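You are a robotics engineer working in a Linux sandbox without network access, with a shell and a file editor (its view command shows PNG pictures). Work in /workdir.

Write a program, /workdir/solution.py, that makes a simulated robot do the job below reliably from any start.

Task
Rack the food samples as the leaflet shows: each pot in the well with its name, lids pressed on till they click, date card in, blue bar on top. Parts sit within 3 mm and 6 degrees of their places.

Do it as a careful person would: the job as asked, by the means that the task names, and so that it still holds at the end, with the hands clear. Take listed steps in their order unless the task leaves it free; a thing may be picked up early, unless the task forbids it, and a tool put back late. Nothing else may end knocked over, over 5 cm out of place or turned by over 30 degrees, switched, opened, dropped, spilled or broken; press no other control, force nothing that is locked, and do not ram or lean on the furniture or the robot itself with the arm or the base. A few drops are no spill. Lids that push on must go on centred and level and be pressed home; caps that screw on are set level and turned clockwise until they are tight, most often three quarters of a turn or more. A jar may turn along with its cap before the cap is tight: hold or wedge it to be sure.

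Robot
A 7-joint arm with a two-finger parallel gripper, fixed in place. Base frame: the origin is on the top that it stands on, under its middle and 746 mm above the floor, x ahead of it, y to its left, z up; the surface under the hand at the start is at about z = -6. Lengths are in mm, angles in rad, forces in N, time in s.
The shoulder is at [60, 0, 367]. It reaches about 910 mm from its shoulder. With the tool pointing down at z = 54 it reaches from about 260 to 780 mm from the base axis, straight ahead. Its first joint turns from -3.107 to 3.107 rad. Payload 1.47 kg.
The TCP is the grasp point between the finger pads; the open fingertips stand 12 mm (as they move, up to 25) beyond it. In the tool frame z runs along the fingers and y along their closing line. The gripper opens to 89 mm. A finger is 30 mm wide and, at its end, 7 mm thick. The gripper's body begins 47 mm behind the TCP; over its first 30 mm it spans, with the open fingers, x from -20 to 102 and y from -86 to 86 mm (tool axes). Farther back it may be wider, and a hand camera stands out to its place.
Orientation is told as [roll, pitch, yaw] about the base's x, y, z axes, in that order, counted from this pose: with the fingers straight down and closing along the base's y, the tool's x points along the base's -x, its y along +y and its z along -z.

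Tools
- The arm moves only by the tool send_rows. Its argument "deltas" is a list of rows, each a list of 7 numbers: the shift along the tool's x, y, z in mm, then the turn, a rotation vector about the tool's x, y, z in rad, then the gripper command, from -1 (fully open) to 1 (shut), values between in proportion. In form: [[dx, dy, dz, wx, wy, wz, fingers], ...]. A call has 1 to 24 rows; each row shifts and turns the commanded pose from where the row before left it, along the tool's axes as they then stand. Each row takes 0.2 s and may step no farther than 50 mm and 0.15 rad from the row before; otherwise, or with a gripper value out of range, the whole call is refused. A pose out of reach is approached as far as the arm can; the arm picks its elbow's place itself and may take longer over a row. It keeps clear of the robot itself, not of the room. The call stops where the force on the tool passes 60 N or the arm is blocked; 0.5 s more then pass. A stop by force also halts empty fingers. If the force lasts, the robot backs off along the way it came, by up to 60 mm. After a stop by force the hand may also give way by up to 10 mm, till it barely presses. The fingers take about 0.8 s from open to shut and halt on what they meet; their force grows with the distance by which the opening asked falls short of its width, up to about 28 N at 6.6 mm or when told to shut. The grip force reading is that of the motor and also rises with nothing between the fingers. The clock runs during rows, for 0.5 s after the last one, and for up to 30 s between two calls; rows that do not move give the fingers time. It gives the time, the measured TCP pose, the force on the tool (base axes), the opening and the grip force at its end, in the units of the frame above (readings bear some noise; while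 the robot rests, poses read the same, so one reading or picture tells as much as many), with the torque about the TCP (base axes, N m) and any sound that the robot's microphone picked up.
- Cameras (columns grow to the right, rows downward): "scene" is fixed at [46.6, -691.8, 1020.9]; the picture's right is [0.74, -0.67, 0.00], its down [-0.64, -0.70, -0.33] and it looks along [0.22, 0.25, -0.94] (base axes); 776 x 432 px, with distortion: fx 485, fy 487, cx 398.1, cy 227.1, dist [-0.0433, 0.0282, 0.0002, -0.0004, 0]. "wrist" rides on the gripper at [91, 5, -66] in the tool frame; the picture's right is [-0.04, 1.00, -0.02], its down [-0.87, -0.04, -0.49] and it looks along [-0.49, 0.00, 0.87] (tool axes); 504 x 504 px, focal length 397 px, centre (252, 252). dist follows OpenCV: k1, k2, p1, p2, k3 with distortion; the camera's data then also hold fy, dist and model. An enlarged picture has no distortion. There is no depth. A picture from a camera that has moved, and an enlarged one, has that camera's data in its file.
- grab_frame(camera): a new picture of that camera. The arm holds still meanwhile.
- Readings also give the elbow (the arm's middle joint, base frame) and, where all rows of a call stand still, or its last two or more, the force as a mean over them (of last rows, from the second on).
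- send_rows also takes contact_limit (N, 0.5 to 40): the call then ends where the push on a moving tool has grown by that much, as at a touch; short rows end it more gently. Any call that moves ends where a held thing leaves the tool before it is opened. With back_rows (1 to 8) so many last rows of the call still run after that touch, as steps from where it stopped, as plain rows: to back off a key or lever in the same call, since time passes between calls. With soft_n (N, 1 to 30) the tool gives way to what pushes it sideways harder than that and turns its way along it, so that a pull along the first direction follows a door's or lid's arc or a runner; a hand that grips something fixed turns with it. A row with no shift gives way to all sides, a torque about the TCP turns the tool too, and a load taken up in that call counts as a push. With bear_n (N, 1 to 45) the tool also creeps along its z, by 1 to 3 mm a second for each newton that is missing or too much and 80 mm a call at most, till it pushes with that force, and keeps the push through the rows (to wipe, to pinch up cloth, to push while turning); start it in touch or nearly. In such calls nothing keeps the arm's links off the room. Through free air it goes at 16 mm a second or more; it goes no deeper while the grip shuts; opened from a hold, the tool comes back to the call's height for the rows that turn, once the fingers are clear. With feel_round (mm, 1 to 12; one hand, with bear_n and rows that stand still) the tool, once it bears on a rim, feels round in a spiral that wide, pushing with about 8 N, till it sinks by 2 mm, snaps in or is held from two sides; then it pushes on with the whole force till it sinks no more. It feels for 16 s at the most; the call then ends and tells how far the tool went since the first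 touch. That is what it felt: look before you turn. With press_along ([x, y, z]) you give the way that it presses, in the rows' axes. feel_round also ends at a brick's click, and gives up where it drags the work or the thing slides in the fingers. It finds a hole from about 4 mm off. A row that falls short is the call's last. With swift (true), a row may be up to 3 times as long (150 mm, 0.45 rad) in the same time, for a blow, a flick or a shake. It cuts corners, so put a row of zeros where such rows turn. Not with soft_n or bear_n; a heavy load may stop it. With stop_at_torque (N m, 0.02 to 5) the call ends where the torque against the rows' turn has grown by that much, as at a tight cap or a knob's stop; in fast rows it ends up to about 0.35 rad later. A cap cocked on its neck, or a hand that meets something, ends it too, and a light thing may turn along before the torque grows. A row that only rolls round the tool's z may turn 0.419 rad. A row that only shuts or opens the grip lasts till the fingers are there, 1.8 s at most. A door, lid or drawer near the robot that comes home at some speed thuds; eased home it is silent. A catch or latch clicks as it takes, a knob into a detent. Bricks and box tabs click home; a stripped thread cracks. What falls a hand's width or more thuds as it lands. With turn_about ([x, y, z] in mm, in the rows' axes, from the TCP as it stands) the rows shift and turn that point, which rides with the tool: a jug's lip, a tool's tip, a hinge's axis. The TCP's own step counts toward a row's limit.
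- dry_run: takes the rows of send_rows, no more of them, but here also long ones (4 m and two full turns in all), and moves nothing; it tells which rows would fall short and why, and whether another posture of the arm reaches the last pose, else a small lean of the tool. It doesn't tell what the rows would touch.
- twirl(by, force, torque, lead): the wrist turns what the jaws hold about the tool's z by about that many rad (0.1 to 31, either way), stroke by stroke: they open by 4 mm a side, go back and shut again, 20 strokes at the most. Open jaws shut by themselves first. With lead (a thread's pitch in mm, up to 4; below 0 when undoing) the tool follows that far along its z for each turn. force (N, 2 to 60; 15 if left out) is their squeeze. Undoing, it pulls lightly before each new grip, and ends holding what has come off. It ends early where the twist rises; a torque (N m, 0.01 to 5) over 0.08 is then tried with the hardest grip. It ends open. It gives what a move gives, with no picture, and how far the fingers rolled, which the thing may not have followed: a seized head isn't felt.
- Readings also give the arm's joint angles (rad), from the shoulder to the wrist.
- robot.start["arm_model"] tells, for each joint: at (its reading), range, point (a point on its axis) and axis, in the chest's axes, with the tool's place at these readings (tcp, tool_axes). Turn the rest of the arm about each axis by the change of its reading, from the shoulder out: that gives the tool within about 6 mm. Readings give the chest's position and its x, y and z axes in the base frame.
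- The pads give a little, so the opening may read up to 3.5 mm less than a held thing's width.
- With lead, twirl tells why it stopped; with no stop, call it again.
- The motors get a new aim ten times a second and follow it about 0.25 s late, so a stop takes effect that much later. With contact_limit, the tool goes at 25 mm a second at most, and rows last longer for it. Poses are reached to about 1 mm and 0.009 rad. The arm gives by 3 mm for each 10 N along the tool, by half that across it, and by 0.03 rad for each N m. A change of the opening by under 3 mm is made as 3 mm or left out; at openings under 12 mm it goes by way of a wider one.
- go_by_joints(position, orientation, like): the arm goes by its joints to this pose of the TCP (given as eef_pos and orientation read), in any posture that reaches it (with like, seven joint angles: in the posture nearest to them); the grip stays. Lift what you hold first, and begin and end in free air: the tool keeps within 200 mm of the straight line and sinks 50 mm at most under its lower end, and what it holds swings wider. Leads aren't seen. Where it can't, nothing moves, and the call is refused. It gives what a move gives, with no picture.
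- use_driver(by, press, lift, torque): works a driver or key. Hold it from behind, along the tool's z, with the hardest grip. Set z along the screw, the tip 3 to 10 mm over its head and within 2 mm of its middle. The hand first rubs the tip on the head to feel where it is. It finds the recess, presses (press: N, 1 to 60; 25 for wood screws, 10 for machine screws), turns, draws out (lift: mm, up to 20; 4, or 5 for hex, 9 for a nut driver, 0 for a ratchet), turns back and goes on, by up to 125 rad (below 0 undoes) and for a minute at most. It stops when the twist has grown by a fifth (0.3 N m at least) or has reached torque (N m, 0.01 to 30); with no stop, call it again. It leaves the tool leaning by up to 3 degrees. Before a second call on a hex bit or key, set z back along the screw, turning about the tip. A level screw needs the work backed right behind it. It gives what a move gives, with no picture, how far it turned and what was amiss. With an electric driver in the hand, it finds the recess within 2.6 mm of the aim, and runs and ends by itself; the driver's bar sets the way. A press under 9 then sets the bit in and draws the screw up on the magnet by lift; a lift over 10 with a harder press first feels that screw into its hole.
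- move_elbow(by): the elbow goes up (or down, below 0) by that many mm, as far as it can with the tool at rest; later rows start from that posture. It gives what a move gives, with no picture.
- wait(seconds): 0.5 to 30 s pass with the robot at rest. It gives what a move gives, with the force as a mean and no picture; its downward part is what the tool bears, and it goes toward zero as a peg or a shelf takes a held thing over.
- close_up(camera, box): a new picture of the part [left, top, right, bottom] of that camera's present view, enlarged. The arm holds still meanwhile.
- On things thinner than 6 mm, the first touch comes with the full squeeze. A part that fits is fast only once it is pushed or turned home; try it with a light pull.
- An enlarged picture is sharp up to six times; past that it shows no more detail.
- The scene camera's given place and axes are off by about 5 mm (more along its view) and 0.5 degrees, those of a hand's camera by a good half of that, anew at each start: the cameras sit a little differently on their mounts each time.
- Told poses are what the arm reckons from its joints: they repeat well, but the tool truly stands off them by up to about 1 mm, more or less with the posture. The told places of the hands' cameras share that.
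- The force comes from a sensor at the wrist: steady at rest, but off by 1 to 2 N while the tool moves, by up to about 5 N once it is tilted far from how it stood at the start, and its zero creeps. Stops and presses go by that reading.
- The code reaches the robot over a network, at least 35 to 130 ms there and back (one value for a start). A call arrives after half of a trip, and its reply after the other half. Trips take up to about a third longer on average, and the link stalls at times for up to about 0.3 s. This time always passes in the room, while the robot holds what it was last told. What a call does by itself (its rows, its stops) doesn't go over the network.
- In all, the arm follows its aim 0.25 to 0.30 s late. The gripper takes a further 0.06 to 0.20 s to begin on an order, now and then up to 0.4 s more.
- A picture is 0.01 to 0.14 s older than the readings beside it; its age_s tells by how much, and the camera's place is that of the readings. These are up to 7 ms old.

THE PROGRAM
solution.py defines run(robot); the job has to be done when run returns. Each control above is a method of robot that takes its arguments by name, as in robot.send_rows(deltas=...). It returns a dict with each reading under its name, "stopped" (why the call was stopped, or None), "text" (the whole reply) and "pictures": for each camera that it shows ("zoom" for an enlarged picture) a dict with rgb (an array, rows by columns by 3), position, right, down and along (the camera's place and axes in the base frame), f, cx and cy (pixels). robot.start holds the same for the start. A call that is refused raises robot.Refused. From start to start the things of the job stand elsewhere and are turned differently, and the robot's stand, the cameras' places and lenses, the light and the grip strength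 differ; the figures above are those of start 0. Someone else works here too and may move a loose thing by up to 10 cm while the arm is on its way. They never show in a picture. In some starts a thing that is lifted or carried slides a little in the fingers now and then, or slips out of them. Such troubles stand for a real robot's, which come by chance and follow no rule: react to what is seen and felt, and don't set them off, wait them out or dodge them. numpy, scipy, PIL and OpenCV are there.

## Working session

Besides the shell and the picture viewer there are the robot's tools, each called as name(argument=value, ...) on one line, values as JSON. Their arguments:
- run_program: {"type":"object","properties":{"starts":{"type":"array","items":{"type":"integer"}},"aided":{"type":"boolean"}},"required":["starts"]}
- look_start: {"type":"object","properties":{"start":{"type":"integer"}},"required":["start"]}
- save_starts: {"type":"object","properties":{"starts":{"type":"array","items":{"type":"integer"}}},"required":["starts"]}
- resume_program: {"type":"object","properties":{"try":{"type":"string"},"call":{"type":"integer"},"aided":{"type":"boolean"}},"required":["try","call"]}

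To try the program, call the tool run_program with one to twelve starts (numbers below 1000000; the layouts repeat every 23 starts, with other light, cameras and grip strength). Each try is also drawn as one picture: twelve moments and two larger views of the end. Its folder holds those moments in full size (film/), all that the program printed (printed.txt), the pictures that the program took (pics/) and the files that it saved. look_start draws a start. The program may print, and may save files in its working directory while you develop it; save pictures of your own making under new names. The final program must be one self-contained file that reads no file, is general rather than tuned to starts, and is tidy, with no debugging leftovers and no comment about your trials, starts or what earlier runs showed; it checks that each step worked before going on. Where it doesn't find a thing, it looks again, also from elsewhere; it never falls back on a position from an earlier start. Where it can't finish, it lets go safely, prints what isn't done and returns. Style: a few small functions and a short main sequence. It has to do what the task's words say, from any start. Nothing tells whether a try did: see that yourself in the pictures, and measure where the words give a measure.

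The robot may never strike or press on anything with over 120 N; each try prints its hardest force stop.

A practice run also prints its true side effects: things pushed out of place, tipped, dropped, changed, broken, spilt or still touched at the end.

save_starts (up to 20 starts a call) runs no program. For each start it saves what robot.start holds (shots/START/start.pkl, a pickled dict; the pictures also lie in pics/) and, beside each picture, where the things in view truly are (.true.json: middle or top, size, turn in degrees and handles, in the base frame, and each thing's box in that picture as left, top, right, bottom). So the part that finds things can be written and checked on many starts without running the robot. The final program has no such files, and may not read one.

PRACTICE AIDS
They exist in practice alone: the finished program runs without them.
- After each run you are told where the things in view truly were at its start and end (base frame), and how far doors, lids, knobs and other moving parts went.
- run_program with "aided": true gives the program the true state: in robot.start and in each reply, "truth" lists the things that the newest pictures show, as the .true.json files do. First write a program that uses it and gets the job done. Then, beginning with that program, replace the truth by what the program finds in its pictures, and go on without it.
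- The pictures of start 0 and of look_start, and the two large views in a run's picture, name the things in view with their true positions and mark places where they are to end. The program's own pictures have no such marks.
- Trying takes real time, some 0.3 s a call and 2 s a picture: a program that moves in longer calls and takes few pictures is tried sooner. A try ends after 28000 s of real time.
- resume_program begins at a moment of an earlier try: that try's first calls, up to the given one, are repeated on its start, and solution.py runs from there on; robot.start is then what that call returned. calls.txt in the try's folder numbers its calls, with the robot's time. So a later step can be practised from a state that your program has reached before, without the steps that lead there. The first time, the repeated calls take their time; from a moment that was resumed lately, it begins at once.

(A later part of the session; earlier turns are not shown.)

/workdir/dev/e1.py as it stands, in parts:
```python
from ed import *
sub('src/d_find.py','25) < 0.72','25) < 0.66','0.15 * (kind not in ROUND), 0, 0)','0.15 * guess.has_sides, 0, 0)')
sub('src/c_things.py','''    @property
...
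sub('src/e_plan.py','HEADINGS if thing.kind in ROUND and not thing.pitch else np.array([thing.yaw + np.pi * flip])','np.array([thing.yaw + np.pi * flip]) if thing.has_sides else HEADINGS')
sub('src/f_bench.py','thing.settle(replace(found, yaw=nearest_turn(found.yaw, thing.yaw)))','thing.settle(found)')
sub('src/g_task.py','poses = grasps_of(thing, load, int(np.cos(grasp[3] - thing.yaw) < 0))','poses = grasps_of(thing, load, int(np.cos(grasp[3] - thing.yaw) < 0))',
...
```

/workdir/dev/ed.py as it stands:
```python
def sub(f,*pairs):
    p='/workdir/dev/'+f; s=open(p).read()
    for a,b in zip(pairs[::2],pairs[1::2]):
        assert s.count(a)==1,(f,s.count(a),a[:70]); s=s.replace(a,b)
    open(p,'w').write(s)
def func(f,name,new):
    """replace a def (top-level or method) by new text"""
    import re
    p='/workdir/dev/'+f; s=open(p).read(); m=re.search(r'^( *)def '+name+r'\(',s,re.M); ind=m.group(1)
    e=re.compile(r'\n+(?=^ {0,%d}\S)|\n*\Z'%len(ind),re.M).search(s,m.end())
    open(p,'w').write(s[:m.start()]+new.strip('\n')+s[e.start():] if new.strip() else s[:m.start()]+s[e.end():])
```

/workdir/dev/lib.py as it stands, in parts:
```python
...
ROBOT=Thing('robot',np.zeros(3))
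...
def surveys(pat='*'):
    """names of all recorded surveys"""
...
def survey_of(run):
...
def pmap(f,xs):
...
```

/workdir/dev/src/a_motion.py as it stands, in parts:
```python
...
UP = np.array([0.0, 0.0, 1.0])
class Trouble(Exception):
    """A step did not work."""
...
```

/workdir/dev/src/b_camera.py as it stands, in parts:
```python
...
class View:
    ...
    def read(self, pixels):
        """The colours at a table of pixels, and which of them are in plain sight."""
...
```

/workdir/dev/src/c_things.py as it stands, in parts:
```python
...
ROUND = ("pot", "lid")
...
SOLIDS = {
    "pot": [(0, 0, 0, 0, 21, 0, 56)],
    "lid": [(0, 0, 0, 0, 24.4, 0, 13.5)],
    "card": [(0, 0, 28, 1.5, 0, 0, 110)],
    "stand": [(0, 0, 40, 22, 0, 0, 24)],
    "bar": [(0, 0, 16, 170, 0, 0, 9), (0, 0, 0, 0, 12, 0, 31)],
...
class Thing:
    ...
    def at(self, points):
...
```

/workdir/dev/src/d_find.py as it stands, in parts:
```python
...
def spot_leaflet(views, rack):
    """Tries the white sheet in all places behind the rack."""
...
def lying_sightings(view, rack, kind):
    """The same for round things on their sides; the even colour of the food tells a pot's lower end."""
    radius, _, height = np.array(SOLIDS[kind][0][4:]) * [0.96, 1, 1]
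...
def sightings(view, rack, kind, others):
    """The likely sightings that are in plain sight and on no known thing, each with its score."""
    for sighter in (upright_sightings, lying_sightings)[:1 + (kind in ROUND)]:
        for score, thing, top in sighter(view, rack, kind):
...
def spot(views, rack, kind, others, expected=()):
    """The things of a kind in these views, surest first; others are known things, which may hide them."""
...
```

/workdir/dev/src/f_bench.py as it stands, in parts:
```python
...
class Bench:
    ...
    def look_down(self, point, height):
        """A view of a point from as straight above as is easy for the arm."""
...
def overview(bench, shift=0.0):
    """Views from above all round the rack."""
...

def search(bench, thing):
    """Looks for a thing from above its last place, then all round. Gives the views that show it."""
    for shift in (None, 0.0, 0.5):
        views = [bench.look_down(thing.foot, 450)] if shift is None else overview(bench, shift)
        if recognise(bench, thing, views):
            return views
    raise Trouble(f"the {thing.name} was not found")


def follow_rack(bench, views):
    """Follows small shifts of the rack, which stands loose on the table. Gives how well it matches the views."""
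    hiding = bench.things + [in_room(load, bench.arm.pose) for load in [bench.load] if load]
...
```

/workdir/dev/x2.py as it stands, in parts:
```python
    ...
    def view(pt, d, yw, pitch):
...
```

View /workdir/dev/m.png

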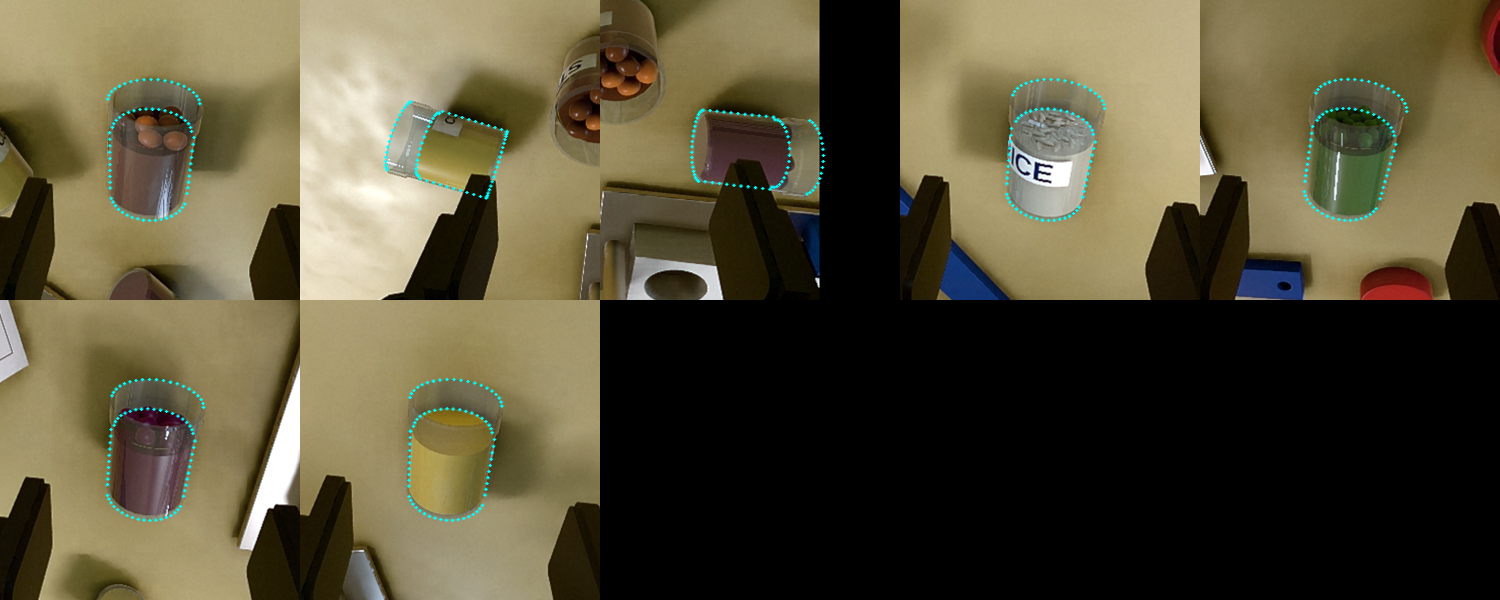

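```bash
cd /workdir/dev && python3 - <<'E'
exec(open('ed.py').read())
sub('src/d_find.py','[:1 + (kind in ROUND)]','[:1 + (kind in ROUND and view.eye[2] > 300)]','"""The same for round things on their sides; the even','"""The same for round things on their sides, seen from high up; the even')
func('src/f_bench.py','search','''
def search(bench, thing):
    """Looks for a thing from above its last place, then all round. Gives the views that show it."""
    for shift in (None, 0.0, 0.5):
        views = [bench.look_down(thing.foot, 450)] if shift is None else overview(bench, shift)
        if recognise(bench, thing, views):
            if thing.pitch:
                recognise(bench, thing, [bench.look_down(thing.at(28 * UP), 380)])
            return views
    raise Trouble(f"the {thing.name} was not found")
''')
E
cat > t13.py <<'E'
exec(open('/workdir/dev/lib.py').read())
SURE=1.0
def one(run):
    try: V,rack,T=survey_of(run)
    except Exception as e: return ''
    fixed=[ROBOT,rack,spot_leaflet(V,rack)]; out=[]
    for kind in ROUND:
        for j,vs in enumerate([V]+[[v] for v in V[:3]]):
            for t in spot(vs,rack,kind,fixed):
                if t.pitch:
                    c=t.at([0,0,SOLIDS[kind][0][6]/2]); u=min(T,key=lambda u:np.linalg.norm(c-u['centre']))
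                    out.append(f"{j}:{t.name[:4]}{t.score}@{u['name'][:8]}+{np.linalg.norm(c-u['centre']):.0f}")
    return run+' '+' '.join(out) if out else ''
R=surveys('0[12]*'); print(len(R)); print('\n'.join(filter(None,pmap(one,R[::2]))))
E
time python3 t13.py
```

```text
38
012_start12 0:cust(0.61, 0.79)@beetroot+333 0:rice(0.65, 0.73)@card sta+20 0:cust(0.42, 0.77)@beetroot+31 0:rice(0.54, 0.62)@sample r+116 0:stew(0.52, 0.62)@beetroot+290 0:rice(0.51, 0.61)@sample r+58 0:cust(0.51, 0.6)@keeper b+62 0:cust(0.38, 0.71)@sample r+97 0:stew(0.49, 0.61)@keeper b+125 0:cust(0.55, 0.54)@keeper b+53 0:stew(0.41, 0.68)@beetroot+239 0:rice(0.47, 0.6)@beetroot+283 0:cust(0.38, 0.69)@beetroot+356 0:stew(0.35, 0.72)@sample r+141 0:rice(0.45, 0.61)@sample r+71 0:stew(0.35, 0.7)@peas sam+97 0:stew(0.46, 0.58)@sample r+77 0:cust(0.33, 0.7)@peas sam+11 1:cust(0.61, 0.79)@beetroot+333 1:rice(0.65, 0.72)@card sta+20 1:stew(0.53, 0.82)@keeper b+100 1:cust(0.42, 0.83)@beetroot+33 1:cust(0.51, 0.7)@keeper b+67 1:stew(0.52, 0.64)@beetroot+290 1:stew(0.49, 0.65)@keeper b+118 1:stew(0.41, 0.73)@beetroot+242 1:cust(0.53, 0.58)@keeper b+51 1:cust(0.38, 0.69)@beetroot+356 1:rice(0.51, 0.56)@sample r+60 1:rice(0.45, 0.61)@sample r+74 1:stew(0.35, 0.7)@sample r+141 2:cust(0.55, 0.88)@keeper b+58 2:cust(0.37, 0.93)@beetroot+36 2:rice(0.43, 0.85)@peas sam+139 2:stew(0.35, 0.79)@peas sam+95 2:stew(0.46, 0.59)@sample r+77 3:cust(0.53, 0.83)@keeper b+57 3:rice(0.54, 0.75)@sample r+116 3:stew(0.32, 0.79)@peas sam+96
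012_start7 0:cust(0.53, 0.81)@peas sam+437 0:cust(0.46, 0.87)@peas sam+403 0:stew(0.44, 0.88)@pot lid+349 0:cust(0.47, 0.83)@peas sam+292 0:cust(0.4, 0.89)@peas sam+308 0:cust(0.4, 0.87)@peas sam+383 0:rice(0.58, 0.67)@card sta+17 0:cust(0.4, 0.83)@peas sam+441 0:cust(0.37, 0.87)@peas sam+343 0:stew(0.43, 0.8)@pot lid+235 0:cust(0.43, 0.78)@peas sam+462 0:stew(0.54, 0.67)@peas sam+515 0:stew(0.56, 0.65)@leaflet+305 0:rice(0.51, 0.69)@sample r+74 0:cust(0.44, 0.75)@peas sam+477 0:rice(0.59, 0.6)@sample r+110 0:stew(0.35, 0.83)@pot lid+316 0:cust(0.41, 0.77)@peas sam+15 0:stew(0.41, 0.76)@rice sam+316 0:rice(0.44, 0.73)@sample r+149 0:rice(0.39, 0.78)@pot lid+337 0:cust(0.45, 0.72)@peas sam+336 0:cust(0.37, 0.79)@peas sam+384 0:cust(0.45, 0.71)@peas sam+402 0:cust(0.43, 0.73)@peas sam+374 0:cust(0.43, 0.72)@peas sam+302 0:rice(0.45, 0.7)@sample r+117 0:stew(0.48, 0.66)@sample r+79 0:rice(0.51, 0.62)@sample r+77 0:stew(0.32, 0.79)@pot lid+319 0:stew(0.53, 0.56)@peas sam+503 0:cust(0.38, 0.71)@peas sam+424 0:stew(0.4, 0.68)@pot lid+309 0:rice(0.43, 0.65)@sample r+47 0:stew(0.36, 0.71)@keeper b+49 0:stew(0.36, 0.71)@pot lid+272 0:rice(0.34, 0.72)@rice sam+346 0:stew(0.36, 0.7)@pot lid+256 0:rice(0.4, 0.66)@custard +124 0:stew(0.34, 0.71)@rice sam+518 0:stew(0.44, 0.61)@leaflet+396 0:stew(0.44, 0.6)@keeper b+76 0:stew(0.4, 0.64)@rice sam+232 0:rice(0.31, 0.73)@card sta+114 0:stew(0.36, 0.68)@rice sam+208 0:stew(0.3, 0.73)@beetroot+15 0:stew(0.38, 0.65)@beetroot+38 0:stew(0.31, 0.71)@rice sam+603 0:stew(0.44, 0.59)@rice sam+37 0:stew(0.32, 0.71)@rice sam+322 0:stew(0.43, 0.58)@keeper b+67 0:stew(0.43, 0.58)@leaflet+373 1:stew(0.43, 0.8)@pot lid+235 1:rice(0.5, 0.7)@sample r+120 1:stew(0.41, 0.76)@rice sam+316 1:rice(0.32, 0.84)@card sta+132 1:stew(0.34, 0.76)@sample r+133 1:rice(0.4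, 0.69)@card sta+15 1:rice(0.34, 0.72)@rice sam+346 1:stew(0.35, 0.71)@keeper b+82 1:rice(0.42, 0.63)@sample r+49 1:stew(0.44, 0.61)@rice sam+37 1:rice(0.38, 0.66)@sample r+45 1:stew(0.32, 0.71)@rice sam+322 1:stew(0.4, 0.62)@rice sam+232 1:stew(0.41, 0.61)@keeper b+74 1:stew(0.36, 0.64)@rice sam+208 2:cust(0.46, 0.96)@peas sam+402 2:cust(0.53, 0.75)@peas sam+436 2:cust(0.43, 0.83)@peas sam+302 2:rice(0.44, 0.81)@sample r+150 2:cust(0.4, 0.83)@peas sam+441 2:stew(0.46, 0.75)@keeper b+72 2:stew(0.54, 0.67)@peas sam+515 2:stew(0.33, 0.87)@peas sam+16 2:rice(0.42, 0.77)@sample r+80 2:cust(0.44, 0.75)@peas sam+477 2:stew(0.42, 0.74)@keeper b+43 2:stew(0.43, 0.7)@keeper b+68 2:cust(0.43, 0.68)@peas sam+460 2:stew(0.53, 0.56)@peas sam+503 2:rice(0.36, 0.73)@sample r+83 2:rice(0.38, 0.68)@custard +127 2:stew(0.34, 0.71)@rice sam+518 2:stew(0.4, 0.63)@keeper b+101 2:stew(0.31, 0.71)@rice sam+603 2:stew(0.38, 0.64)@keeper b+97 3:cust(0.47, 0.86)@peas sam+292 3:cust(0.35, 0.97)@peas sam+400 3:cust(0.48, 0.83)@peas sam+367 3:cust(0.38, 0.92)@peas sam+381 3:cust(0.4, 0.89)@peas sam+308 3:cust(0.4, 0.87)@peas sam+383 3:cust(0.38, 0.86)@peas sam+424 3:cust(0.43, 0.8)@peas sam+356 3:cust(0.45, 0.78)@peas sam+334 3:stew(0.38, 0.85)@sample r+149 3:cust(0.41, 0.78)@peas sam+14 3:rice(0.36, 0.8)@custard +127 3:stew(0.46, 0.7)@sample r+116 3:cust(0.32, 0.8)@leaflet+230 3:cust(0.37, 0.75)@peas sam+381 3:stew(0.41, 0.66)@sample r+81 3:rice(0.44, 0.57)@sample r+85 3:stew(0.3, 0.71)@beetroot+15
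013_start21 0:rice(0.71, 0.77)@card sta+22 0:rice(0.64, 0.71)@keeper b+107 0:stew(0.45, 0.83)@beetroot+10 0:stew(0.63, 0.64)@pot lid+240 0:cust(0.59, 0.66)@pot lid+299 0:stew(0.45, 0.77)@beetroot+335 0:cust(0.62, 0.61)@pot lid+256 0:cust(0.47, 0.7)@beetroot+384 0:rice(0.63, 0.53)@pot lid+107 0:stew(0.53, 0.62)@keeper b+131 0:rice(0.46, 0.69)@pot lid+91 0:stew(0.63, 0.52)@pot lid+223 0:rice(0.48, 0.63)@sample r+62 0:rice(0.68, 0.43)@pot lid+314 0:stew(0.57, 0.53)@keeper b+106 0:stew(0.47, 0.62)@sample r+77 0:stew(0.38, 0.7)@rice sam+29 0:stew(0.58, 0.49)@leaflet+304 0:cust(0.59, 0.48)@pot lid+196 0:stew(0.34, 0.73)@peas sam+31 0:stew(0.45, 0.61)@sample r+108 0:rice(0.45, 0.6)@sample r+71 0:stew(0.58, 0.47)@pot lid+224 0:stew(0.48, 0.55)@beetroot+172 0:stew(0.49, 0.55)@keeper b+75 0:rice(0.47, 0.54)@pot lid+109 1:rice(0.71, 0.82)@card sta+22 1:stew(0.46, 0.8)@peas sam+25 1:stew(0.52, 0.74)@keeper b+105 1:rice(0.44, 0.79)@sample r+60 1:stew(0.53, 0.7)@keeper b+129 1:rice(0.47, 0.71)@pot lid+115 1:stew(0.61, 0.55)@pot lid+195 1:stew(0.64, 0.49)@pot lid+209 1:rice(0.32, 0.79)@pot lid+92 1:stew(0.51, 0.58)@pot lid+188 1:stew(0.48, 0.59)@pot lid+236 1:stew(0.49, 0.55)@keeper b+89 1:stew(0.35, 0.67)@rice sam+28 2:rice(0.64, 0.75)@keeper b+108 2:stew(0.49, 0.88)@keeper b+127 2:rice(0.44, 0.86)@sample r+62 2:stew(0.55, 0.75)@keeper b+105 2:rice(0.44, 0.83)@sample r+51 2:rice(0.52, 0.69)@pot lid+117 2:stew(0.58, 0.53)@pot lid+226 2:rice(0.46, 0.61)@pot lid+92 2:stew(0.45, 0.59)@sample r+110 2:rice(0.35, 0.66)@sample r+89 2:stew(0.53, 0.47)@pot lid+244 2:stew(0.48, 0.53)@rice sam+257 3:stew(0.47, 0.88)@sample r+80 3:stew(0.45, 0.87)@beetroot+9 3:stew(0.45, 0.76)@beetroot+335 3:stew(0.34, 0.84)@peas sam+30 3:cust(0.47, 0.7)@beetroot+384 3:stew(0.43, 0.74)@custard +115 3:stew(0.49, 0.65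)@keeper b+118 3:rice(0.33, 0.74)@custard +111 3:cust(0.29, 0.76)@leaflet+167 3:stew(0.38, 0.67)@rice sam+108 3:stew(0.48, 0.55)@beetroot+172
013_start6 0:cust(0.53, 0.9)@custard +225 0:rice(0.66, 0.75)@card sta+22 0:cust(0.59, 0.8)@custard +186 0:cust(0.35, 0.93)@pot lid+279 0:stew(0.53, 0.74)@leaflet+277 0:cust(0.44, 0.82)@custard +195 0:stew(0.52, 0.71)@keeper b+92 0:rice(0.55, 0.67)@sample r+81 0:rice(0.44, 0.72)@beetroot+143 0:stew(0.45, 0.7)@beetroot+104 0:cust(0.39, 0.75)@custard +333 0:stew(0.42, 0.72)@keeper b+76 0:rice(0.42, 0.72)@sample r+58 0:rice(0.53, 0.6)@card sta+72 0:stew(0.46, 0.64)@keeper b+113 0:cust(0.4, 0.7)@beetroot+46 0:stew(0.52, 0.57)@pot lid+117 0:cust(0.36, 0.72)@peas sam+31 0:stew(0.4, 0.68)@card sta+34 0:stew(0.36, 0.71)@pot lid+259 0:cust(0.33, 0.74)@custard +270 0:rice(0.47, 0.58)@stew sam+133 0:rice(0.33, 0.71)@pot lid+75 0:cust(0.31, 0.72)@beetroot+60 0:cust(0.32, 0.7)@beetroot+97 0:stew(0.35, 0.67)@pot lid+250 0:stew(0.43, 0.58)@keeper b+53 0:stew(0.33, 0.68)@pot lid+361 0:rice(0.46, 0.54)@card sta+90 1:stew(0.52, 0.86)@pot lid+116 1:rice(0.66, 0.64)@card sta+22 1:cust(0.38, 0.81)@beetroot+44 1:rice(0.45, 0.67)@keeper b+114 1:cust(0.31, 0.79)@beetroot+59 1:stew(0.37, 0.73)@keeper b+49 1:rice(0.36, 0.72)@pot lid+89 1:stew(0.52, 0.53)@keeper b+86 1:rice(0.3, 0.75)@keeper b+141 1:stew(0.43, 0.61)@keeper b+54 1:stew(0.35, 0.67)@pot lid+250 2:cust(0.53, 0.9)@custard +225 2:cust(0.59, 0.8)@custard +186 2:cust(0.44, 0.82)@custard +195 2:rice(0.33, 0.89)@beetroot+143 2:stew(0.39, 0.76)@beetroot+39 2:cust(0.36, 0.75)@peas sam+33 2:cust(0.37, 0.71)@beetroot+100 2:cust(0.33, 0.74)@custard +270 2:stew(0.39, 0.67)@beetroot+71 2:beet(0.35, 0.7)@pot lid+35 2:cust(0.3, 0.72)@peas sam+32 3:rice(0.44, 0.82)@beetroot+147 3:stew(0.46, 0.73)@keeper b+109 3:stew(0.46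, 0.7)@keeper b+113 3:cust(0.39, 0.75)@custard +333 3:rice(0.46, 0.64)@stew sam+131 3:cust(0.37, 0.69)@beetroot+104 3:stew(0.32, 0.74)@card sta+32 3:cust(0.31, 0.7)@rice sam+270
015_start21 0:rice(0.74, 0.73)@card sta+21 0:stew(0.45, 0.81)@beetroot+337 0:rice(0.51, 0.74)@keeper b+83 0:cust(0.62, 0.63)@pot lid+256 0:rice(0.62, 0.62)@pot lid+115 0:stew(0.61, 0.61)@pot lid+240 0:stew(0.57, 0.64)@pot lid+284 0:cust(0.48, 0.7)@beetroot+384 0:stew(0.64, 0.53)@pot lid+223 0:rice(0.43, 0.69)@sample r+57 0:rice(0.47, 0.66)@pot lid+83 0:stew(0.51, 0.62)@sample r+78 0:stew(0.55, 0.57)@pot lid+295 0:cust(0.58, 0.53)@pot lid+196 0:rice(0.52, 0.57)@sample r+71 0:stew(0.63, 0.46)@pot lid+210 0:rice(0.54, 0.54)@keeper b+110 0:stew(0.54, 0.54)@keeper b+106 0:stew(0.42, 0.65)@rice sam+30 0:stew(0.49, 0.57)@keeper b+73 0:stew(0.37, 0.69)@rice sam+9 0:stew(0.59, 0.46)@pot lid+190 0:stew(0.61, 0.44)@leaflet+304 0:cust(0.31, 0.72)@beetroot+17 0:rice(0.59, 0.43)@pot lid+313 1:rice(0.74, 0.79)@card sta+21 1:stew(0.52, 0.76)@keeper b+105 1:stew(0.43, 0.84)@keeper b+127 1:stew(0.59, 0.62)@pot lid+189 1:stew(0.63, 0.58)@pot lid+208 1:rice(0.52, 0.67)@pot lid+115 1:cust(0.58, 0.57)@pot lid+194 1:rice(0.38, 0.76)@pot lid+91 1:rice(0.37, 0.74)@keeper b+97 1:stew(0.61, 0.47)@pot lid+235 1:stew(0.56, 0.52)@rice sam+241 1:stew(0.42, 0.65)@keeper b+71 1:rice(0.43, 0.62)@sample r+58 2:stew(0.53, 0.75)@keeper b+105 2:rice(0.62, 0.66)@pot lid+115 2:rice(0.5, 0.74)@keeper b+83 2:rice(0.42, 0.81)@sample r+61 2:rice(0.36, 0.83)@sample r+47 2:rice(0.42, 0.72)@pot lid+91 2:rice(0.35, 0.76)@keeper b+108 2:stew(0.28, 0.82)@pot lid+99 2:stew(0.51, 0.58)@pot lid+244 2:stew(0.53, 0.54)@pot lid+226 2:stew(0.47, 0.59)@rice sam+257 2:stew(0.33, 0.7)@rice sam+28 2:stew(0.46, 0.55)@rice sam+265 3:stew(0.51, 0.83)@sample r+80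 3:stew(0.45, 0.81)@beetroot+337 3:stew(0.45, 0.75)@sample r+151 3:cust(0.48, 0.7)@beetroot+384 3:stew(0.48, 0.7)@keeper b+120 3:stew(0.39, 0.74)@custard +112 3:stew(0.41, 0.66)@rice sam+108
015_start7 0:cust(0.41, 0.93)@peas sam+448 0:cust(0.4, 0.89)@peas sam+306 0:cust(0.4, 0.89)@peas sam+397 0:stew(0.56, 0.72)@leaflet+304 0:stew(0.43, 0.85)@pot lid+350 0:rice(0.59, 0.69)@card sta+15 0:cust(0.5, 0.77)@peas sam+387 0:stew(0.5, 0.76)@peas sam+518 0:cust(0.4, 0.8)@peas sam+327 0:cust(0.46, 0.74)@peas sam+350 0:cust(0.41, 0.78)@peas sam+371 0:cust(0.43, 0.75)@peas sam+375 0:rice(0.36, 0.81)@pot lid+336 0:cust(0.35, 0.82)@peas sam+342 0:stew(0.45, 0.72)@pot lid+311 0:rice(0.47, 0.7)@sample r+117 0:rice(0.45, 0.71)@sample r+81 0:cust(0.39, 0.76)@peas sam+292 0:stew(0.48, 0.67)@sample r+83 0:stew(0.36, 0.78)@rice sam+541 0:cust(0.4, 0.74)@peas sam+426 0:stew(0.35, 0.78)@beetroot+14 0:stew(0.38, 0.75)@rice sam+516 0:cust(0.31, 0.81)@peas sam+333 0:rice(0.45, 0.67)@custard +128 0:stew(0.47, 0.65)@pot lid+256 0:cust(0.39, 0.73)@peas sam+342 0:stew(0.3, 0.82)@peas sam+487 0:stew(0.47, 0.64)@sample r+114 0:stew(0.4, 0.7)@rice sam+31 0:cust(0.33, 0.77)@custard +13 0:stew(0.41, 0.68)@pot lid+273 0:stew(0.44, 0.64)@rice sam+244 0:stew(0.32, 0.74)@pot lid+99 0:stew(0.34, 0.71)@pot lid+316 0:stew(0.34, 0.71)@sample r+148 0:rice(0.33, 0.72)@card sta+114 0:stew(0.31, 0.74)@rice sam+355 0:stew(0.44, 0.61)@peas sam+513 0:stew(0.37, 0.67)@pot lid+246 0:stew(0.35, 0.68)@rice sam+270 0:rice(0.42, 0.61)@sample r+47 0:stew(0.36, 0.67)@pot lid+319 0:stew(0.41, 0.62)@keeper b+52 0:stew(0.43, 0.59)@leaflet+387 0:rice(0.37, 0.64)@sample r+50 0:stew(0.4, 0.61)@beetroot+38 0:rice(0.43, 0.57)@card sta+97 0:stew(0.31, 0.69)@rice sam+218 0:cust(0.34, 0.66)@peas sam+396 0:cust(0.36, 0.64)@peas sam+18 0:stew(0.34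, 0.66)@rice sam+323 1:rice(0.5, 0.72)@sample r+83 1:rice(0.45, 0.77)@card sta+13 1:stew(0.37, 0.8)@keeper b+80 1:stew(0.4, 0.75)@rice sam+32 1:stew(0.33, 0.77)@card sta+69 1:stew(0.35, 0.75)@card sta+91 1:rice(0.33, 0.75)@rice sam+221 1:stew(0.44, 0.64)@rice sam+244 1:stew(0.32, 0.75)@custard +127 1:stew(0.31, 0.74)@rice sam+355 1:stew(0.35, 0.68)@rice sam+270 1:rice(0.33, 0.68)@card sta+117 1:stew(0.34, 0.66)@rice sam+323 2:cust(0.41, 0.93)@peas sam+448 2:stew(0.5, 0.76)@peas sam+518 2:cust(0.35, 0.87)@peas sam+363 2:cust(0.46, 0.75)@peas sam+439 2:cust(0.29, 0.92)@custard +9 2:cust(0.42, 0.78)@peas sam+466 2:cust(0.39, 0.8)@peas sam+292 2:stew(0.34, 0.84)@sample r+150 2:cust(0.36, 0.82)@peas sam+17 2:rice(0.44, 0.72)@custard +126 2:stew(0.3, 0.86)@peas sam+487 2:stew(0.36, 0.78)@rice sam+541 2:stew(0.39, 0.75)@keeper b+43 2:cust(0.31, 0.82)@peas sam+332 2:stew(0.38, 0.75)@rice sam+516 2:rice(0.45, 0.66)@sample r+80 2:stew(0.4, 0.68)@keeper b+54 2:stew(0.45, 0.63)@keeper b+80 2:rice(0.43, 0.63)@sample r+87 2:cust(0.3, 0.75)@peas sam+432 2:stew(0.38, 0.67)@keeper b+76 2:stew(0.44, 0.61)@peas sam+513 3:cust(0.5, 0.85)@peas sam+387 3:cust(0.4, 0.89)@peas sam+306 3:cust(0.4, 0.89)@peas sam+397 3:cust(0.41, 0.86)@peas sam+371 3:cust(0.42, 0.84)@peas sam+302 3:cust(0.4, 0.82)@peas sam+428 3:cust(0.42, 0.79)@peas sam+396 3:cust(0.44, 0.75)@peas sam+334 3:cust(0.35, 0.82)@peas sam+342 3:cust(0.39, 0.78)@peas sam+340 3:rice(0.42, 0.72)@custard +127 3:cust(0.34, 0.8)@peas sam+399 3:stew(0.47, 0.67)@sample r+116 3:stew(0.35, 0.76)@beetroot+19 3:rice(0.41, 0.67)@custard +111 3:stew(0.4, 0.64)@stew sam+45 3:cust(0.3, 0.7)@leaflet+231 3:rice(0.37, 0.63)@sample r+82
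018_start21 0:rice(0.66, 0.77)@card sta+21 0:stew(0.62, 0.66)@pot lid+240 0:cust(0.63, 0.64)@pot lid+256 0:stew(0.59, 0.63)@pot lid+284 0:rice(0.59, 0.62)@keeper b+130 0:stew(0.45, 0.74)@rice sam+29 0:rice(0.55, 0.62)@keeper b+116 0:cust(0.46, 0.71)@beetroot+385 0:stew(0.62, 0.54)@pot lid+223 0:stew(0.67, 0.49)@pot lid+210 0:stew(0.6, 0.55)@pot lid+190 0:rice(0.55, 0.59)@pot lid+115 0:stew(0.47, 0.67)@beetroot+174 0:rice(0.45, 0.68)@sample r+51 0:stew(0.53, 0.59)@sample r+78 0:rice(0.45, 0.66)@pot lid+91 0:stew(0.41, 0.7)@beetroot+346 0:rice(0.5, 0.6)@sample r+62 0:cust(0.6, 0.5)@pot lid+196 0:stew(0.54, 0.55)@sample r+93 0:stew(0.61, 0.47)@pot lid+237 0:stew(0.42, 0.66)@beetroot+337 0:stew(0.48, 0.59)@keeper b+112 0:rice(0.62, 0.45)@pot lid+312 0:stew(0.58, 0.47)@leaflet+305 0:stew(0.44, 0.61)@rice sam+10 0:stew(0.28, 0.76)@peas sam+32 0:stew(0.48, 0.53)@peas sam+27 0:stew(0.48, 0.52)@sample r+75 1:rice(0.66, 0.82)@card sta+21 1:stew(0.67, 0.68)@pot lid+208 1:stew(0.48, 0.82)@peas sam+26 1:rice(0.54, 0.7)@keeper b+108 1:stew(0.49, 0.75)@keeper b+105 1:stew(0.62, 0.59)@pot lid+195 1:stew(0.61, 0.59)@pot lid+236 1:stew(0.6, 0.54)@pot lid+190 1:rice(0.53, 0.6)@pot lid+117 1:rice(0.53, 0.59)@rice sam+242 1:stew(0.5, 0.58)@pot lid+111 1:rice(0.38, 0.67)@sample r+62 1:stew(0.41, 0.63)@keeper b+64 1:stew(0.35, 0.68)@keeper b+73 1:stew(0.29, 0.73)@keeper b+128 1:rice(0.4, 0.61)@pot lid+91 2:stew(0.51, 0.84)@keeper b+129 2:rice(0.46, 0.88)@sample r+61 2:rice(0.55, 0.72)@keeper b+116 2:stew(0.53, 0.74)@keeper b+107 2:rice(0.55, 0.69)@pot lid+115 2:rice(0.45, 0.66)@pot lid+93 2:stew(0.53, 0.57)@pot lid+226 2:stew(0.4, 0.64)@keeper b+84 2:stew(0.42, 0.61)@keeper b+57 2:stew(0.52, 0.5)@pot lid+244 2:stew(0.36, 0.66)@keeper b+62 2:stew(0.48, 0.53)@rice sam+258 3:stew(0.48, 0.82)@sample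 r+80 3:stew(0.42, 0.79)@beetroot+337 3:stew(0.48, 0.71)@keeper b+120 3:cust(0.46, 0.71)@beetroot+385 3:stew(0.4, 0.74)@custard +112 3:stew(0.47, 0.67)@beetroot+174 3:stew(0.28, 0.84)@peas sam+30 3:stew(0.41, 0.63)@rice sam+108
< truncated lines 9-12 >
...st(0.51, 0.75)@custard +240 2:cust(0.34, 0.84)@beetroot+100 2:cust(0.54, 0.62)@custard +186 2:stew(0.4, 0.7)@keeper b+123 2:cust(0.35, 0.7)@custard +276 2:stew(0.35, 0.67)@beetroot+39 3:rice(0.51, 0.72)@stew sam+130 3:cust(0.35, 0.87)@custard +334 3:rice(0.33, 0.84)@beetroot+140 3:stew(0.38, 0.79)@card sta+33 3:stew(0.46, 0.61)@beetroot+99 3:stew(0.41, 0.65)@keeper b+100 3:stew(0.45, 0.6)@keeper b+112 3:cust(0.35, 0.7)@custard +303
020_start22 0:rice(0.63, 0.73)@card sta+25 0:stew(0.54, 0.7)@stew sam+423 0:cust(0.48, 0.74)@peas sam+48 0:cust(0.47, 0.68)@rice sam+44 0:stew(0.42, 0.71)@pot lid+335 0:cust(0.35, 0.77)@stew sam+29 0:stew(0.44, 0.68)@beetroot+123 0:rice(0.38, 0.73)@pot lid+311 0:rice(0.6, 0.52)@keeper b+112 0:cust(0.42, 0.67)@card sta+40 0:cust(0.47, 0.61)@card sta+48 0:rice(0.49, 0.58)@keeper b+127 0:rice(0.45, 0.61)@rice sam+119 0:rice(0.53, 0.53)@sample r+82 0:rice(0.47, 0.58)@sample r+67 0:cust(0.45, 0.6)@custard +245 0:rice(0.31, 0.72)@pot lid+127 0:rice(0.49, 0.55)@card sta+93 0:cust(0.3, 0.73)@beetroot+41 0:cust(0.37, 0.64)@stew sam+380 0:stew(0.49, 0.52)@rice sam+64 1:rice(0.6, 0.77)@card sta+31 1:rice(0.6, 0.73)@keeper b+109 1:stew(0.44, 0.81)@beetroot+131 1:cust(0.48, 0.72)@peas sam+48 1:rice(0.41, 0.7)@keeper b+125 1:cust(0.47, 0.62)@rice sam+44 1:rice(0.47, 0.6)@sample r+66 1:cust(0.43, 0.63)@card sta+48 1:rice(0.53, 0.53)@sample r+81 1:rice(0.45, 0.58)@sample r+91 1:cust(0.47, 0.54)@rice sam+53 2:stew(0.54, 0.7)@stew sam+423 2:rice(0.47, 0.75)@sample r+54 2:cust(0.35, 0.85)@stew sam+31 2:rice(0.38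, 0.81)@sample r+121 2:rice(0.45, 0.73)@beetroot+122 2:cust(0.49, 0.65)@beetroot+399 2:rice(0.42, 0.7)@sample r+59 2:cust(0.35, 0.7)@peas sam+49 2:cust(0.37, 0.64)@stew sam+380 3:rice(0.39, 0.87)@beetroot+111 3:cust(0.3, 0.87)@beetroot+41 3:cust(0.45, 0.69)@custard +245 3:rice(0.39, 0.68)@sample r+45 3:cust(0.32, 0.69)@custard +407
022_start15 0:cust(0.67, 0.68)@custard +476 0:rice(0.68, 0.64)@keeper b+79 0:cust(0.61, 0.7)@custard +437 0:rice(0.47, 0.79)@pot lid+371 0:cust(0.62, 0.63)@custard +357 0:cust(0.46, 0.76)@beetroot+38 0:cust(0.46, 0.72)@custard +394 0:rice(0.53, 0.64)@sample r+64 0:rice(0.53, 0.62)@keeper b+40 0:stew(0.49, 0.65)@keeper b+100 0:cust(0.5, 0.6)@rice sam+40 0:cust(0.38, 0.72)@peas sam+33 0:rice(0.36, 0.73)@peas sam+454 0:rice(0.35, 0.73)@peas sam+508 0:stew(0.44, 0.64)@sample r+148 0:stew(0.5, 0.58)@custard +500 0:cust(0.51, 0.56)@sample r+118 0:cust(0.6, 0.47)@custard +348 0:cust(0.31, 0.76)@stew sam+25 0:cust(0.45, 0.61)@custard +34 0:cust(0.39, 0.66)@stew sam+41 0:cust(0.41, 0.64)@custard +387 0:cust(0.29, 0.75)@leaflet+312 0:cust(0.3, 0.74)@custard +418 0:cust(0.38, 0.62)@custard +358 1:rice(0.68, 0.8)@keeper b+74 1:cust(0.48, 0.72)@sample r+68 1:cust(0.31, 0.83)@stew sam+21 1:stew(0.44, 0.7)@sample r+144 1:cust(0.42, 0.68)@custard +15 1:rice(0.46, 0.63)@sample r+69 1:cust(0.38, 0.71)@peas sam+31 1:rice(0.3, 0.7)@keeper b+52 2:cust(0.67, 0.68)@custard +476 2:cust(0.62, 0.7)@custard +356 2:cust(0.61, 0.7)@custard +437 2:rice(0.47, 0.76)@sample r+80 2:cust(0.46, 0.72)@custard +394 2:stew(0.39, 0.75)@sample r+150 2:cust(0.38, 0.72)@custard +358 2:rice(0.42, 0.68)@sample r+92 2:rice(0.36, 0.73)@peas sam+454 2:rice(0.35, 0.73)@peas sam+508 2:stew(0.5, 0.58)@custard +500 2:cust(0.3, 0.74)@custard +418 3:cust(0.63, 0.63)@custard +338 3:cust(0.48, 0.78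)@sample r+65 3:rice(0.49, 0.63)@sample r+124 3:cust(0.44, 0.67)@custard +36 3:rice(0.42, 0.66)@sample r+113 3:cust(0.34, 0.71)@rice sam+48 3:cust(0.39, 0.64)@beetroot+46 3:cust(0.4, 0.62)@custard +348 3:stew(0.33, 0.68)@custard +132
022_start21 0:rice(0.69, 0.8)@card sta+22 0:stew(0.47, 0.82)@beetroot+336 0:stew(0.62, 0.67)@pot lid+240 0:cust(0.62, 0.62)@pot lid+284 0:cust(0.62, 0.59)@pot lid+256 0:stew(0.57, 0.61)@keeper b+110 0:cust(0.47, 0.69)@beetroot+384 0:rice(0.52, 0.63)@sample r+62 0:rice(0.56, 0.57)@keeper b+109 0:rice(0.68, 0.45)@pot lid+313 0:rice(0.54, 0.57)@pot lid+109 0:stew(0.51, 0.59)@pot lid+296 0:stew(0.36, 0.75)@rice sam+29 0:rice(0.45, 0.66)@keeper b+132 0:stew(0.52, 0.59)@sample r+76 0:stew(0.59, 0.51)@leaflet+304 0:stew(0.63, 0.46)@pot lid+238 0:stew(0.57, 0.51)@pot lid+190 0:stew(0.53, 0.54)@sample r+89 0:stew(0.57, 0.5)@pot lid+223 0:stew(0.55, 0.5)@pot lid+224 0:rice(0.42, 0.63)@pot lid+91 0:stew(0.47, 0.57)@beetroot+173 0:stew(0.47, 0.57)@keeper b+75 0:rice(0.38, 0.66)@keeper b+153 0:stew(0.46, 0.58)@keeper b+63 0:stew(0.37, 0.66)@rice sam+9 0:rice(0.47, 0.55)@sample r+78 0:cust(0.54, 0.48)@pot lid+196 0:stew(0.3, 0.71)@pot lid+94 0:stew(0.28, 0.72)@peas sam+29 1:rice(0.69, 0.82)@card sta+21 1:rice(0.56, 0.72)@keeper b+114 1:stew(0.5, 0.75)@keeper b+105 1:stew(0.43, 0.82)@peas sam+25 1:rice(0.55, 0.7)@sample r+117 1:stew(0.41, 0.81)@keeper b+126 1:stew(0.58, 0.55)@pot lid+190 1:stew(0.63, 0.5)@pot lid+235 1:stew(0.53, 0.58)@pot lid+111 1:rice(0.41, 0.68)@sample r+54 1:cust(0.54, 0.54)@pot lid+196 1:stew(0.45, 0.62)@sample r+115 1:stew(0.3, 0.73)@pot lid+98 1:stew(0.35, 0.68)@keeper b+31 1:stew(0.55, 0.46)@pot lid+207 2:rice(0.52, 0.84)@keeper b+107 2:stew(0.56, 0.78)@keeper b+105 2:rice(0.45, 0.86)@keeper b+127 2:rice(0.52, 0.73)@sample r+60 2:rice(0.42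, 0.82)@pot lid+93 2:stew(0.54, 0.63)@pot lid+113 2:stew(0.55, 0.59)@pot lid+226 2:stew(0.43, 0.64)@keeper b+57 2:stew(0.52, 0.53)@pot lid+245 2:stew(0.46, 0.57)@rice sam+258 3:stew(0.52, 0.88)@sample r+79 3:stew(0.47, 0.84)@beetroot+336 3:stew(0.44, 0.76)@custard +112 3:cust(0.47, 0.69)@beetroot+384 3:stew(0.48, 0.66)@keeper b+120 3:stew(0.28, 0.83)@peas sam+30 3:cust(0.3, 0.77)@leaflet+171 3:stew(0.47, 0.57)@beetroot+173 3:stew(0.4, 0.61)@rice sam+108
022_start5 0:rice(0.71, 0.68)@card sta+23 0:rice(0.66, 0.69)@keeper b+115 0:stew(0.54, 0.69)@keeper b+77 0:stew(0.54, 0.69)@sample r+103 0:stew(0.63, 0.59)@custard +413 0:stew(0.66, 0.54)@pot lid+244 0:stew(0.49, 0.69)@sample r+125 0:rice(0.58, 0.6)@rice sam+121 0:stew(0.37, 0.78)@pot lid+503 0:rice(0.56, 0.59)@stew sam+233 0:cust(0.45, 0.68)@stew sam+37 0:rice(0.52, 0.61)@keeper b+38 0:stew(0.34, 0.78)@pot lid+89 0:rice(0.45, 0.66)@rice sam+121 0:stew(0.56, 0.53)@leaflet+277 0:stew(0.52, 0.55)@sample r+91 0:stew(0.44, 0.58)@card sta+45 0:stew(0.49, 0.54)@rice sam+228 0:cust(0.39, 0.63)@custard +35 0:rice(0.36, 0.65)@rice sam+272 0:rice(0.53, 0.48)@card sta+118 0:cust(0.33, 0.68)@peas sam+335 0:stew(0.41, 0.6)@pot lid+343 1:rice(0.71, 0.76)@card sta+25 1:rice(0.66, 0.74)@keeper b+113 1:cust(0.49, 0.84)@keeper b+38 1:cust(0.44, 0.83)@keeper b+51 1:rice(0.58, 0.63)@rice sam+116 1:cust(0.32, 0.81)@custard +77 1:rice(0.33, 0.8)@rice sam+139 1:rice(0.33, 0.77)@rice sam+270 1:stew(0.4, 0.68)@pot lid+109 1:rice(0.52, 0.53)@rice sam+259 1:cust(0.47, 0.58)@keeper b+72 1:stew(0.39, 0.63)@rice sam+40 1:rice(0.36, 0.65)@rice sam+272 2:rice(0.48, 0.85)@keeper b+45 2:rice(0.54, 0.69)@sample r+135 2:stew(0.63, 0.59)@custard +413 2:stew(0.39, 0.81)@sample r+103 2:rice(0.37, 0.7)@beetroot+135 2:cust(0.32, 0.74)@stew sam+21 2:cust(0.39, 0.65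)@custard +34 2:rice(0.38, 0.62)@beetroot+101 3:rice(0.56, 0.7)@stew sam+237 3:stew(0.41, 0.71)@sample r+102 3:stew(0.57, 0.48)@leaflet+279 3:cust(0.33, 0.68)@peas sam+335 3:cust(0.31, 0.7)@stew sam+20
023_start0 0:rice(0.66, 0.69)@card sta+34 0:rice(0.64, 0.65)@sample r+124 0:rice(0.64, 0.6)@sample r+130 0:cust(0.38, 0.86)@custard +351 0:cust(0.38, 0.84)@custard +474 0:cust(0.38, 0.83)@rice sam+417 0:stew(0.54, 0.67)@stew sam+15 0:stew(0.64, 0.58)@beetroot+228 0:cust(0.41, 0.8)@custard +356 0:rice(0.51, 0.68)@pot lid+142 0:stew(0.43, 0.75)@beetroot+359 0:stew(0.59, 0.56)@beetroot+228 0:cust(0.45, 0.67)@peas sam+19 0:cust(0.31, 0.82)@custard +516 0:stew(0.45, 0.67)@pot lid+297 0:rice(0.52, 0.6)@pot lid+287 0:cust(0.32, 0.8)@custard +385 0:rice(0.55, 0.56)@peas sam+72 0:rice(0.51, 0.59)@card sta+85 0:rice(0.54, 0.56)@sample r+83 0:stew(0.52, 0.58)@leaflet+285 0:rice(0.46, 0.64)@rice sam+101 0:rice(0.4, 0.69)@sample r+105 0:cust(0.35, 0.73)@beetroot+32 0:cust(0.41, 0.67)@rice sam+250 0:cust(0.36, 0.71)@card sta+37 0:cust(0.38, 0.68)@stew sam+35 0:rice(0.44, 0.62)@pot lid+287 0:rice(0.45, 0.61)@peas sam+99 0:cust(0.41, 0.62)@custard +40 0:rice(0.41, 0.61)@sample r+61 0:stew(0.48, 0.55)@pot lid+276 0:cust(0.33, 0.69)@custard +433 0:stew(0.4, 0.61)@pot lid+262 0:stew(0.4, 0.61)@pot lid+274 0:stew(0.45, 0.55)@pot lid+290 1:rice(0.66, 0.75)@card sta+29 1:rice(0.4, 0.87)@sample r+105 1:stew(0.46, 0.79)@sample r+133 1:rice(0.38, 0.86)@pot lid+139 1:stew(0.35, 0.87)@rice sam+11 1:cust(0.4, 0.77)@peas sam+42 1:cust(0.38, 0.77)@rice sam+53 1:stew(0.32, 0.77)@sample r+64 1:stew(0.48, 0.55)@pot lid+276 1:stew(0.37, 0.63)@keeper b+109 2:rice(0.64, 0.85)@sample r+124 2:rice(0.46, 0.93)@rice sam+104 2:rice(0.51, 0.86)@pot lid+142 2:stew(0.64, 0.73)@beetroot+230 2:stew(0.54, 0.8)@stew sam+14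 2:rice(0.64, 0.67)@sample r+131 2:stew(0.59, 0.66)@beetroot+230 2:stew(0.43, 0.75)@beetroot+359 2:cust(0.34, 0.83)@rice sam+50 2:rice(0.36, 0.76)@sample r+60 2:stew(0.51, 0.6)@pot lid+229 2:stew(0.54, 0.57)@beetroot+218 2:stew(0.47, 0.61)@beetroot+237 2:cust(0.35, 0.7)@beetroot+33 2:stew(0.52, 0.51)@pot lid+237 3:rice(0.55, 0.82)@peas sam+70 3:rice(0.45, 0.88)@peas sam+96 3:cust(0.38, 0.86)@custard +351 3:cust(0.38, 0.84)@custard +474 3:cust(0.38, 0.83)@rice sam+417 3:cust(0.41, 0.8)@custard +356 3:cust(0.37, 0.83)@stew sam+59 3:stew(0.44, 0.68)@beetroot+149 3:cust(0.31, 0.82)@custard +516 3:cust(0.32, 0.8)@custard +385 3:cust(0.41, 0.67)@rice sam+250 3:cust(0.33, 0.69)@custard +433 3:stew(0.39, 0.62)@keeper b+69
023_start2 0:rice(0.67, 0.75)@card sta+22 0:cust(0.47, 0.76)@rice sam+438 0:stew(0.61, 0.59)@pot lid+275 0:stew(0.5, 0.69)@pot lid+305 0:rice(0.36, 0.81)@custard +465 0:stew(0.42, 0.75)@pot lid+362 0:rice(0.49, 0.67)@custard +418 0:stew(0.43, 0.72)@pot lid+338 0:stew(0.45, 0.69)@pot lid+308 0:rice(0.48, 0.66)@pot lid+129 0:stew(0.43, 0.69)@stew sam+458 0:stew(0.39, 0.7)@pot lid+348 0:stew(0.42, 0.67)@beetroot+58 0:stew(0.48, 0.61)@peas sam+76 0:stew(0.48, 0.61)@pot lid+298 0:cust(0.37, 0.72)@stew sam+18 0:stew(0.32, 0.76)@stew sam+410 0:stew(0.5, 0.56)@card sta+80 0:stew(0.43, 0.62)@pot lid+53 0:stew(0.44, 0.61)@pot lid+420 0:stew(0.44, 0.6)@rice sam+456 0:stew(0.32, 0.71)@rice sam+33 0:stew(0.4, 0.62)@pot lid+275 0:stew(0.46, 0.56)@pot lid+44 0:stew(0.48, 0.54)@peas sam+69 0:stew(0.48, 0.53)@pot lid+408 0:stew(0.42, 0.59)@rice sam+393 0:rice(0.39, 0.62)@sample r+57 0:stew(0.46, 0.55)@sample r+84 0:rice(0.41, 0.59)@beetroot+62 1:rice(0.67, 0.74)@card sta+23 1:stew(0.42, 0.79)@beetroot+51 1:stew(0.41, 0.76)@sample r+130 1:stew(0.42, 0.74)@pot lid+130 1:cust(0.33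, 0.82)@peas sam+32 1:stew(0.5, 0.62)@pot lid+349 1:stew(0.43, 0.69)@pot lid+54 1:rice(0.39, 0.7)@sample r+82 1:rice(0.39, 0.7)@sample r+58 1:stew(0.28, 0.78)@card sta+99 1:stew(0.46, 0.59)@pot lid+42 2:rice(0.39, 0.73)@sample r+63 2:stew(0.43, 0.69)@stew sam+458 2:cust(0.37, 0.75)@stew sam+22 2:cust(0.35, 0.76)@custard +359 2:cust(0.31, 0.79)@custard +30 2:stew(0.32, 0.78)@rice sam+31 2:rice(0.34, 0.74)@sample r+129 2:stew(0.32, 0.76)@stew sam+410 2:rice(0.45, 0.62)@beetroot+70 2:stew(0.32, 0.7)@peas sam+72 2:rice(0.37, 0.65)@stew sam+351 3:cust(0.47, 0.76)@rice sam+438 3:stew(0.39, 0.82)@peas sam+73 3:rice(0.36, 0.81)@custard +465 3:rice(0.49, 0.67)@custard +418 3:cust(0.3, 0.76)@custard +367 3:stew(0.4, 0.64)@pot lid+54 3:stew(0.44, 0.6)@rice sam+456 3:stew(0.41, 0.63)@peas sam+68 3:stew(0.42, 0.59)@rice sam+393
023_start5 0:rice(0.75, 0.69)@card sta+24 0:stew(0.68, 0.66)@custard +414 0:rice(0.64, 0.68)@keeper b+116 0:rice(0.52, 0.71)@keeper b+59 0:stew(0.52, 0.7)@sample r+126 0:stew(0.35, 0.86)@pot lid+503 0:stew(0.67, 0.52)@pot lid+243 0:rice(0.35, 0.78)@custard +467 0:stew(0.52, 0.61)@sample r+92 0:rice(0.41, 0.71)@pot lid+104 0:rice(0.41, 0.71)@keeper b+85 0:stew(0.55, 0.57)@leaflet+282 0:rice(0.46, 0.62)@rice sam+293 0:stew(0.36, 0.72)@pot lid+425 0:cust(0.39, 0.68)@custard +35 0:rice(0.43, 0.64)@rice sam+120 0:cust(0.45, 0.61)@stew sam+37 0:stew(0.45, 0.6)@rice sam+41 0:stew(0.42, 0.63)@keeper b+41 0:rice(0.51, 0.53)@rice sam+260 0:rice(0.37, 0.67)@pot lid+311 0:rice(0.55, 0.48)@stew sam+220 0:stew(0.31, 0.72)@pot lid+475 0:cust(0.39, 0.63)@peas sam+334 0:cust(0.44, 0.58)@keeper b+115 0:stew(0.49, 0.51)@peas sam+428 0:stew(0.44, 0.56)@pot lid+229 1:rice(0.64, 0.83)@keeper b+112 1:rice(0.72, 0.7)@card sta+24 1:cust(0.49, 0.78)@keeper b+59 1:stew(0.42, 0.78)@keeper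 b+40 1:stew(0.35, 0.8)@keeper b+115 1:stew(0.4, 0.72)@pot lid+110 1:rice(0.46, 0.64)@rice sam+117 1:rice(0.46, 0.62)@rice sam+293 1:cust(0.31, 0.76)@custard +77 1:cust(0.35, 0.71)@keeper b+38 1:rice(0.51, 0.5)@rice sam+260 1:stew(0.35, 0.66)@rice sam+40 2:stew(0.68, 0.66)@custard +414 2:stew(0.44, 0.82)@sample r+98 2:rice(0.56, 0.69)@sample r+135 2:rice(0.35, 0.78)@custard +467 2:stew(0.3, 0.76)@beetroot+135 2:rice(0.34, 0.71)@keeper b+48 2:cust(0.47, 0.58)@custard +134 2:cust(0.39, 0.65)@custard +34 2:cust(0.36, 0.67)@stew sam+12 3:stew(0.55, 0.56)@leaflet+282 3:cust(0.35, 0.75)@stew sam+26 3:rice(0.55, 0.53)@stew sam+220 3:cust(0.39, 0.67)@custard +36 3:cust(0.39, 0.65)@peas sam+335 3:stew(0.49, 0.51)@peas sam+428
024_start4 0:rice(0.76, 0.72)@card sta+21 0:cust(0.7, 0.7)@custard +347 0:stew(0.66, 0.66)@keeper b+340 0:cust(0.54, 0.69)@custard +344 0:stew(0.56, 0.62)@sample r+127 0:stew(0.4, 0.73)@pot lid+329 0:cust(0.49, 0.64)@stew sam+357 0:stew(0.38, 0.74)@keeper b+218 0:rice(0.56, 0.55)@sample r+82 0:rice(0.43, 0.68)@sample r+150 0:rice(0.44, 0.66)@sample r+66 0:stew(0.37, 0.73)@pot lid+348 0:cust(0.34, 0.75)@stew sam+380 0:rice(0.41, 0.68)@beetroot+126 0:stew(0.45, 0.63)@sample r+148 0:rice(0.52, 0.56)@pot lid+80 0:rice(0.5, 0.58)@sample r+80 0:rice(0.48, 0.59)@leaflet+234 0:cust(0.29, 0.75)@stew sam+193 0:rice(0.46, 0.59)@sample r+90 0:rice(0.37, 0.65)@pot lid+141 1:rice(0.76, 0.72)@card sta+21 1:rice(0.55, 0.75)@sample r+126 1:rice(0.44, 0.8)@sample r+69 1:stew(0.45, 0.73)@sample r+149 1:rice(0.47, 0.66)@rice sam+9 1:rice(0.32, 0.8)@sample r+57 1:rice(0.43, 0.65)@sample r+148 1:rice(0.29, 0.78)@sample r+96 1:stew(0.36, 0.67)@keeper b+224 1:rice(0.32, 0.7)@sample r+89 2:stew(0.66, 0.82)@keeper b+341 2:rice(0.5, 0.7)@sample r+82 2:cust(0.49, 0.64)@stew sam+357 2:cust(0.34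, 0.75)@stew sam+380 2:stew(0.43, 0.66)@keeper b+312 2:cust(0.29, 0.74)@stew sam+191 2:stew(0.33, 0.7)@card sta+25 2:rice(0.41, 0.62)@beetroot+114 3:cust(0.7, 0.7)@custard +347 3:cust(0.54, 0.69)@custard +344 3:rice(0.41, 0.68)@beetroot+126 3:rice(0.46, 0.59)@sample r+92 3:rice(0.42, 0.61)@beetroot+113
real	8m16.166s
user	16m1.914s
sys	0m3.302s
```

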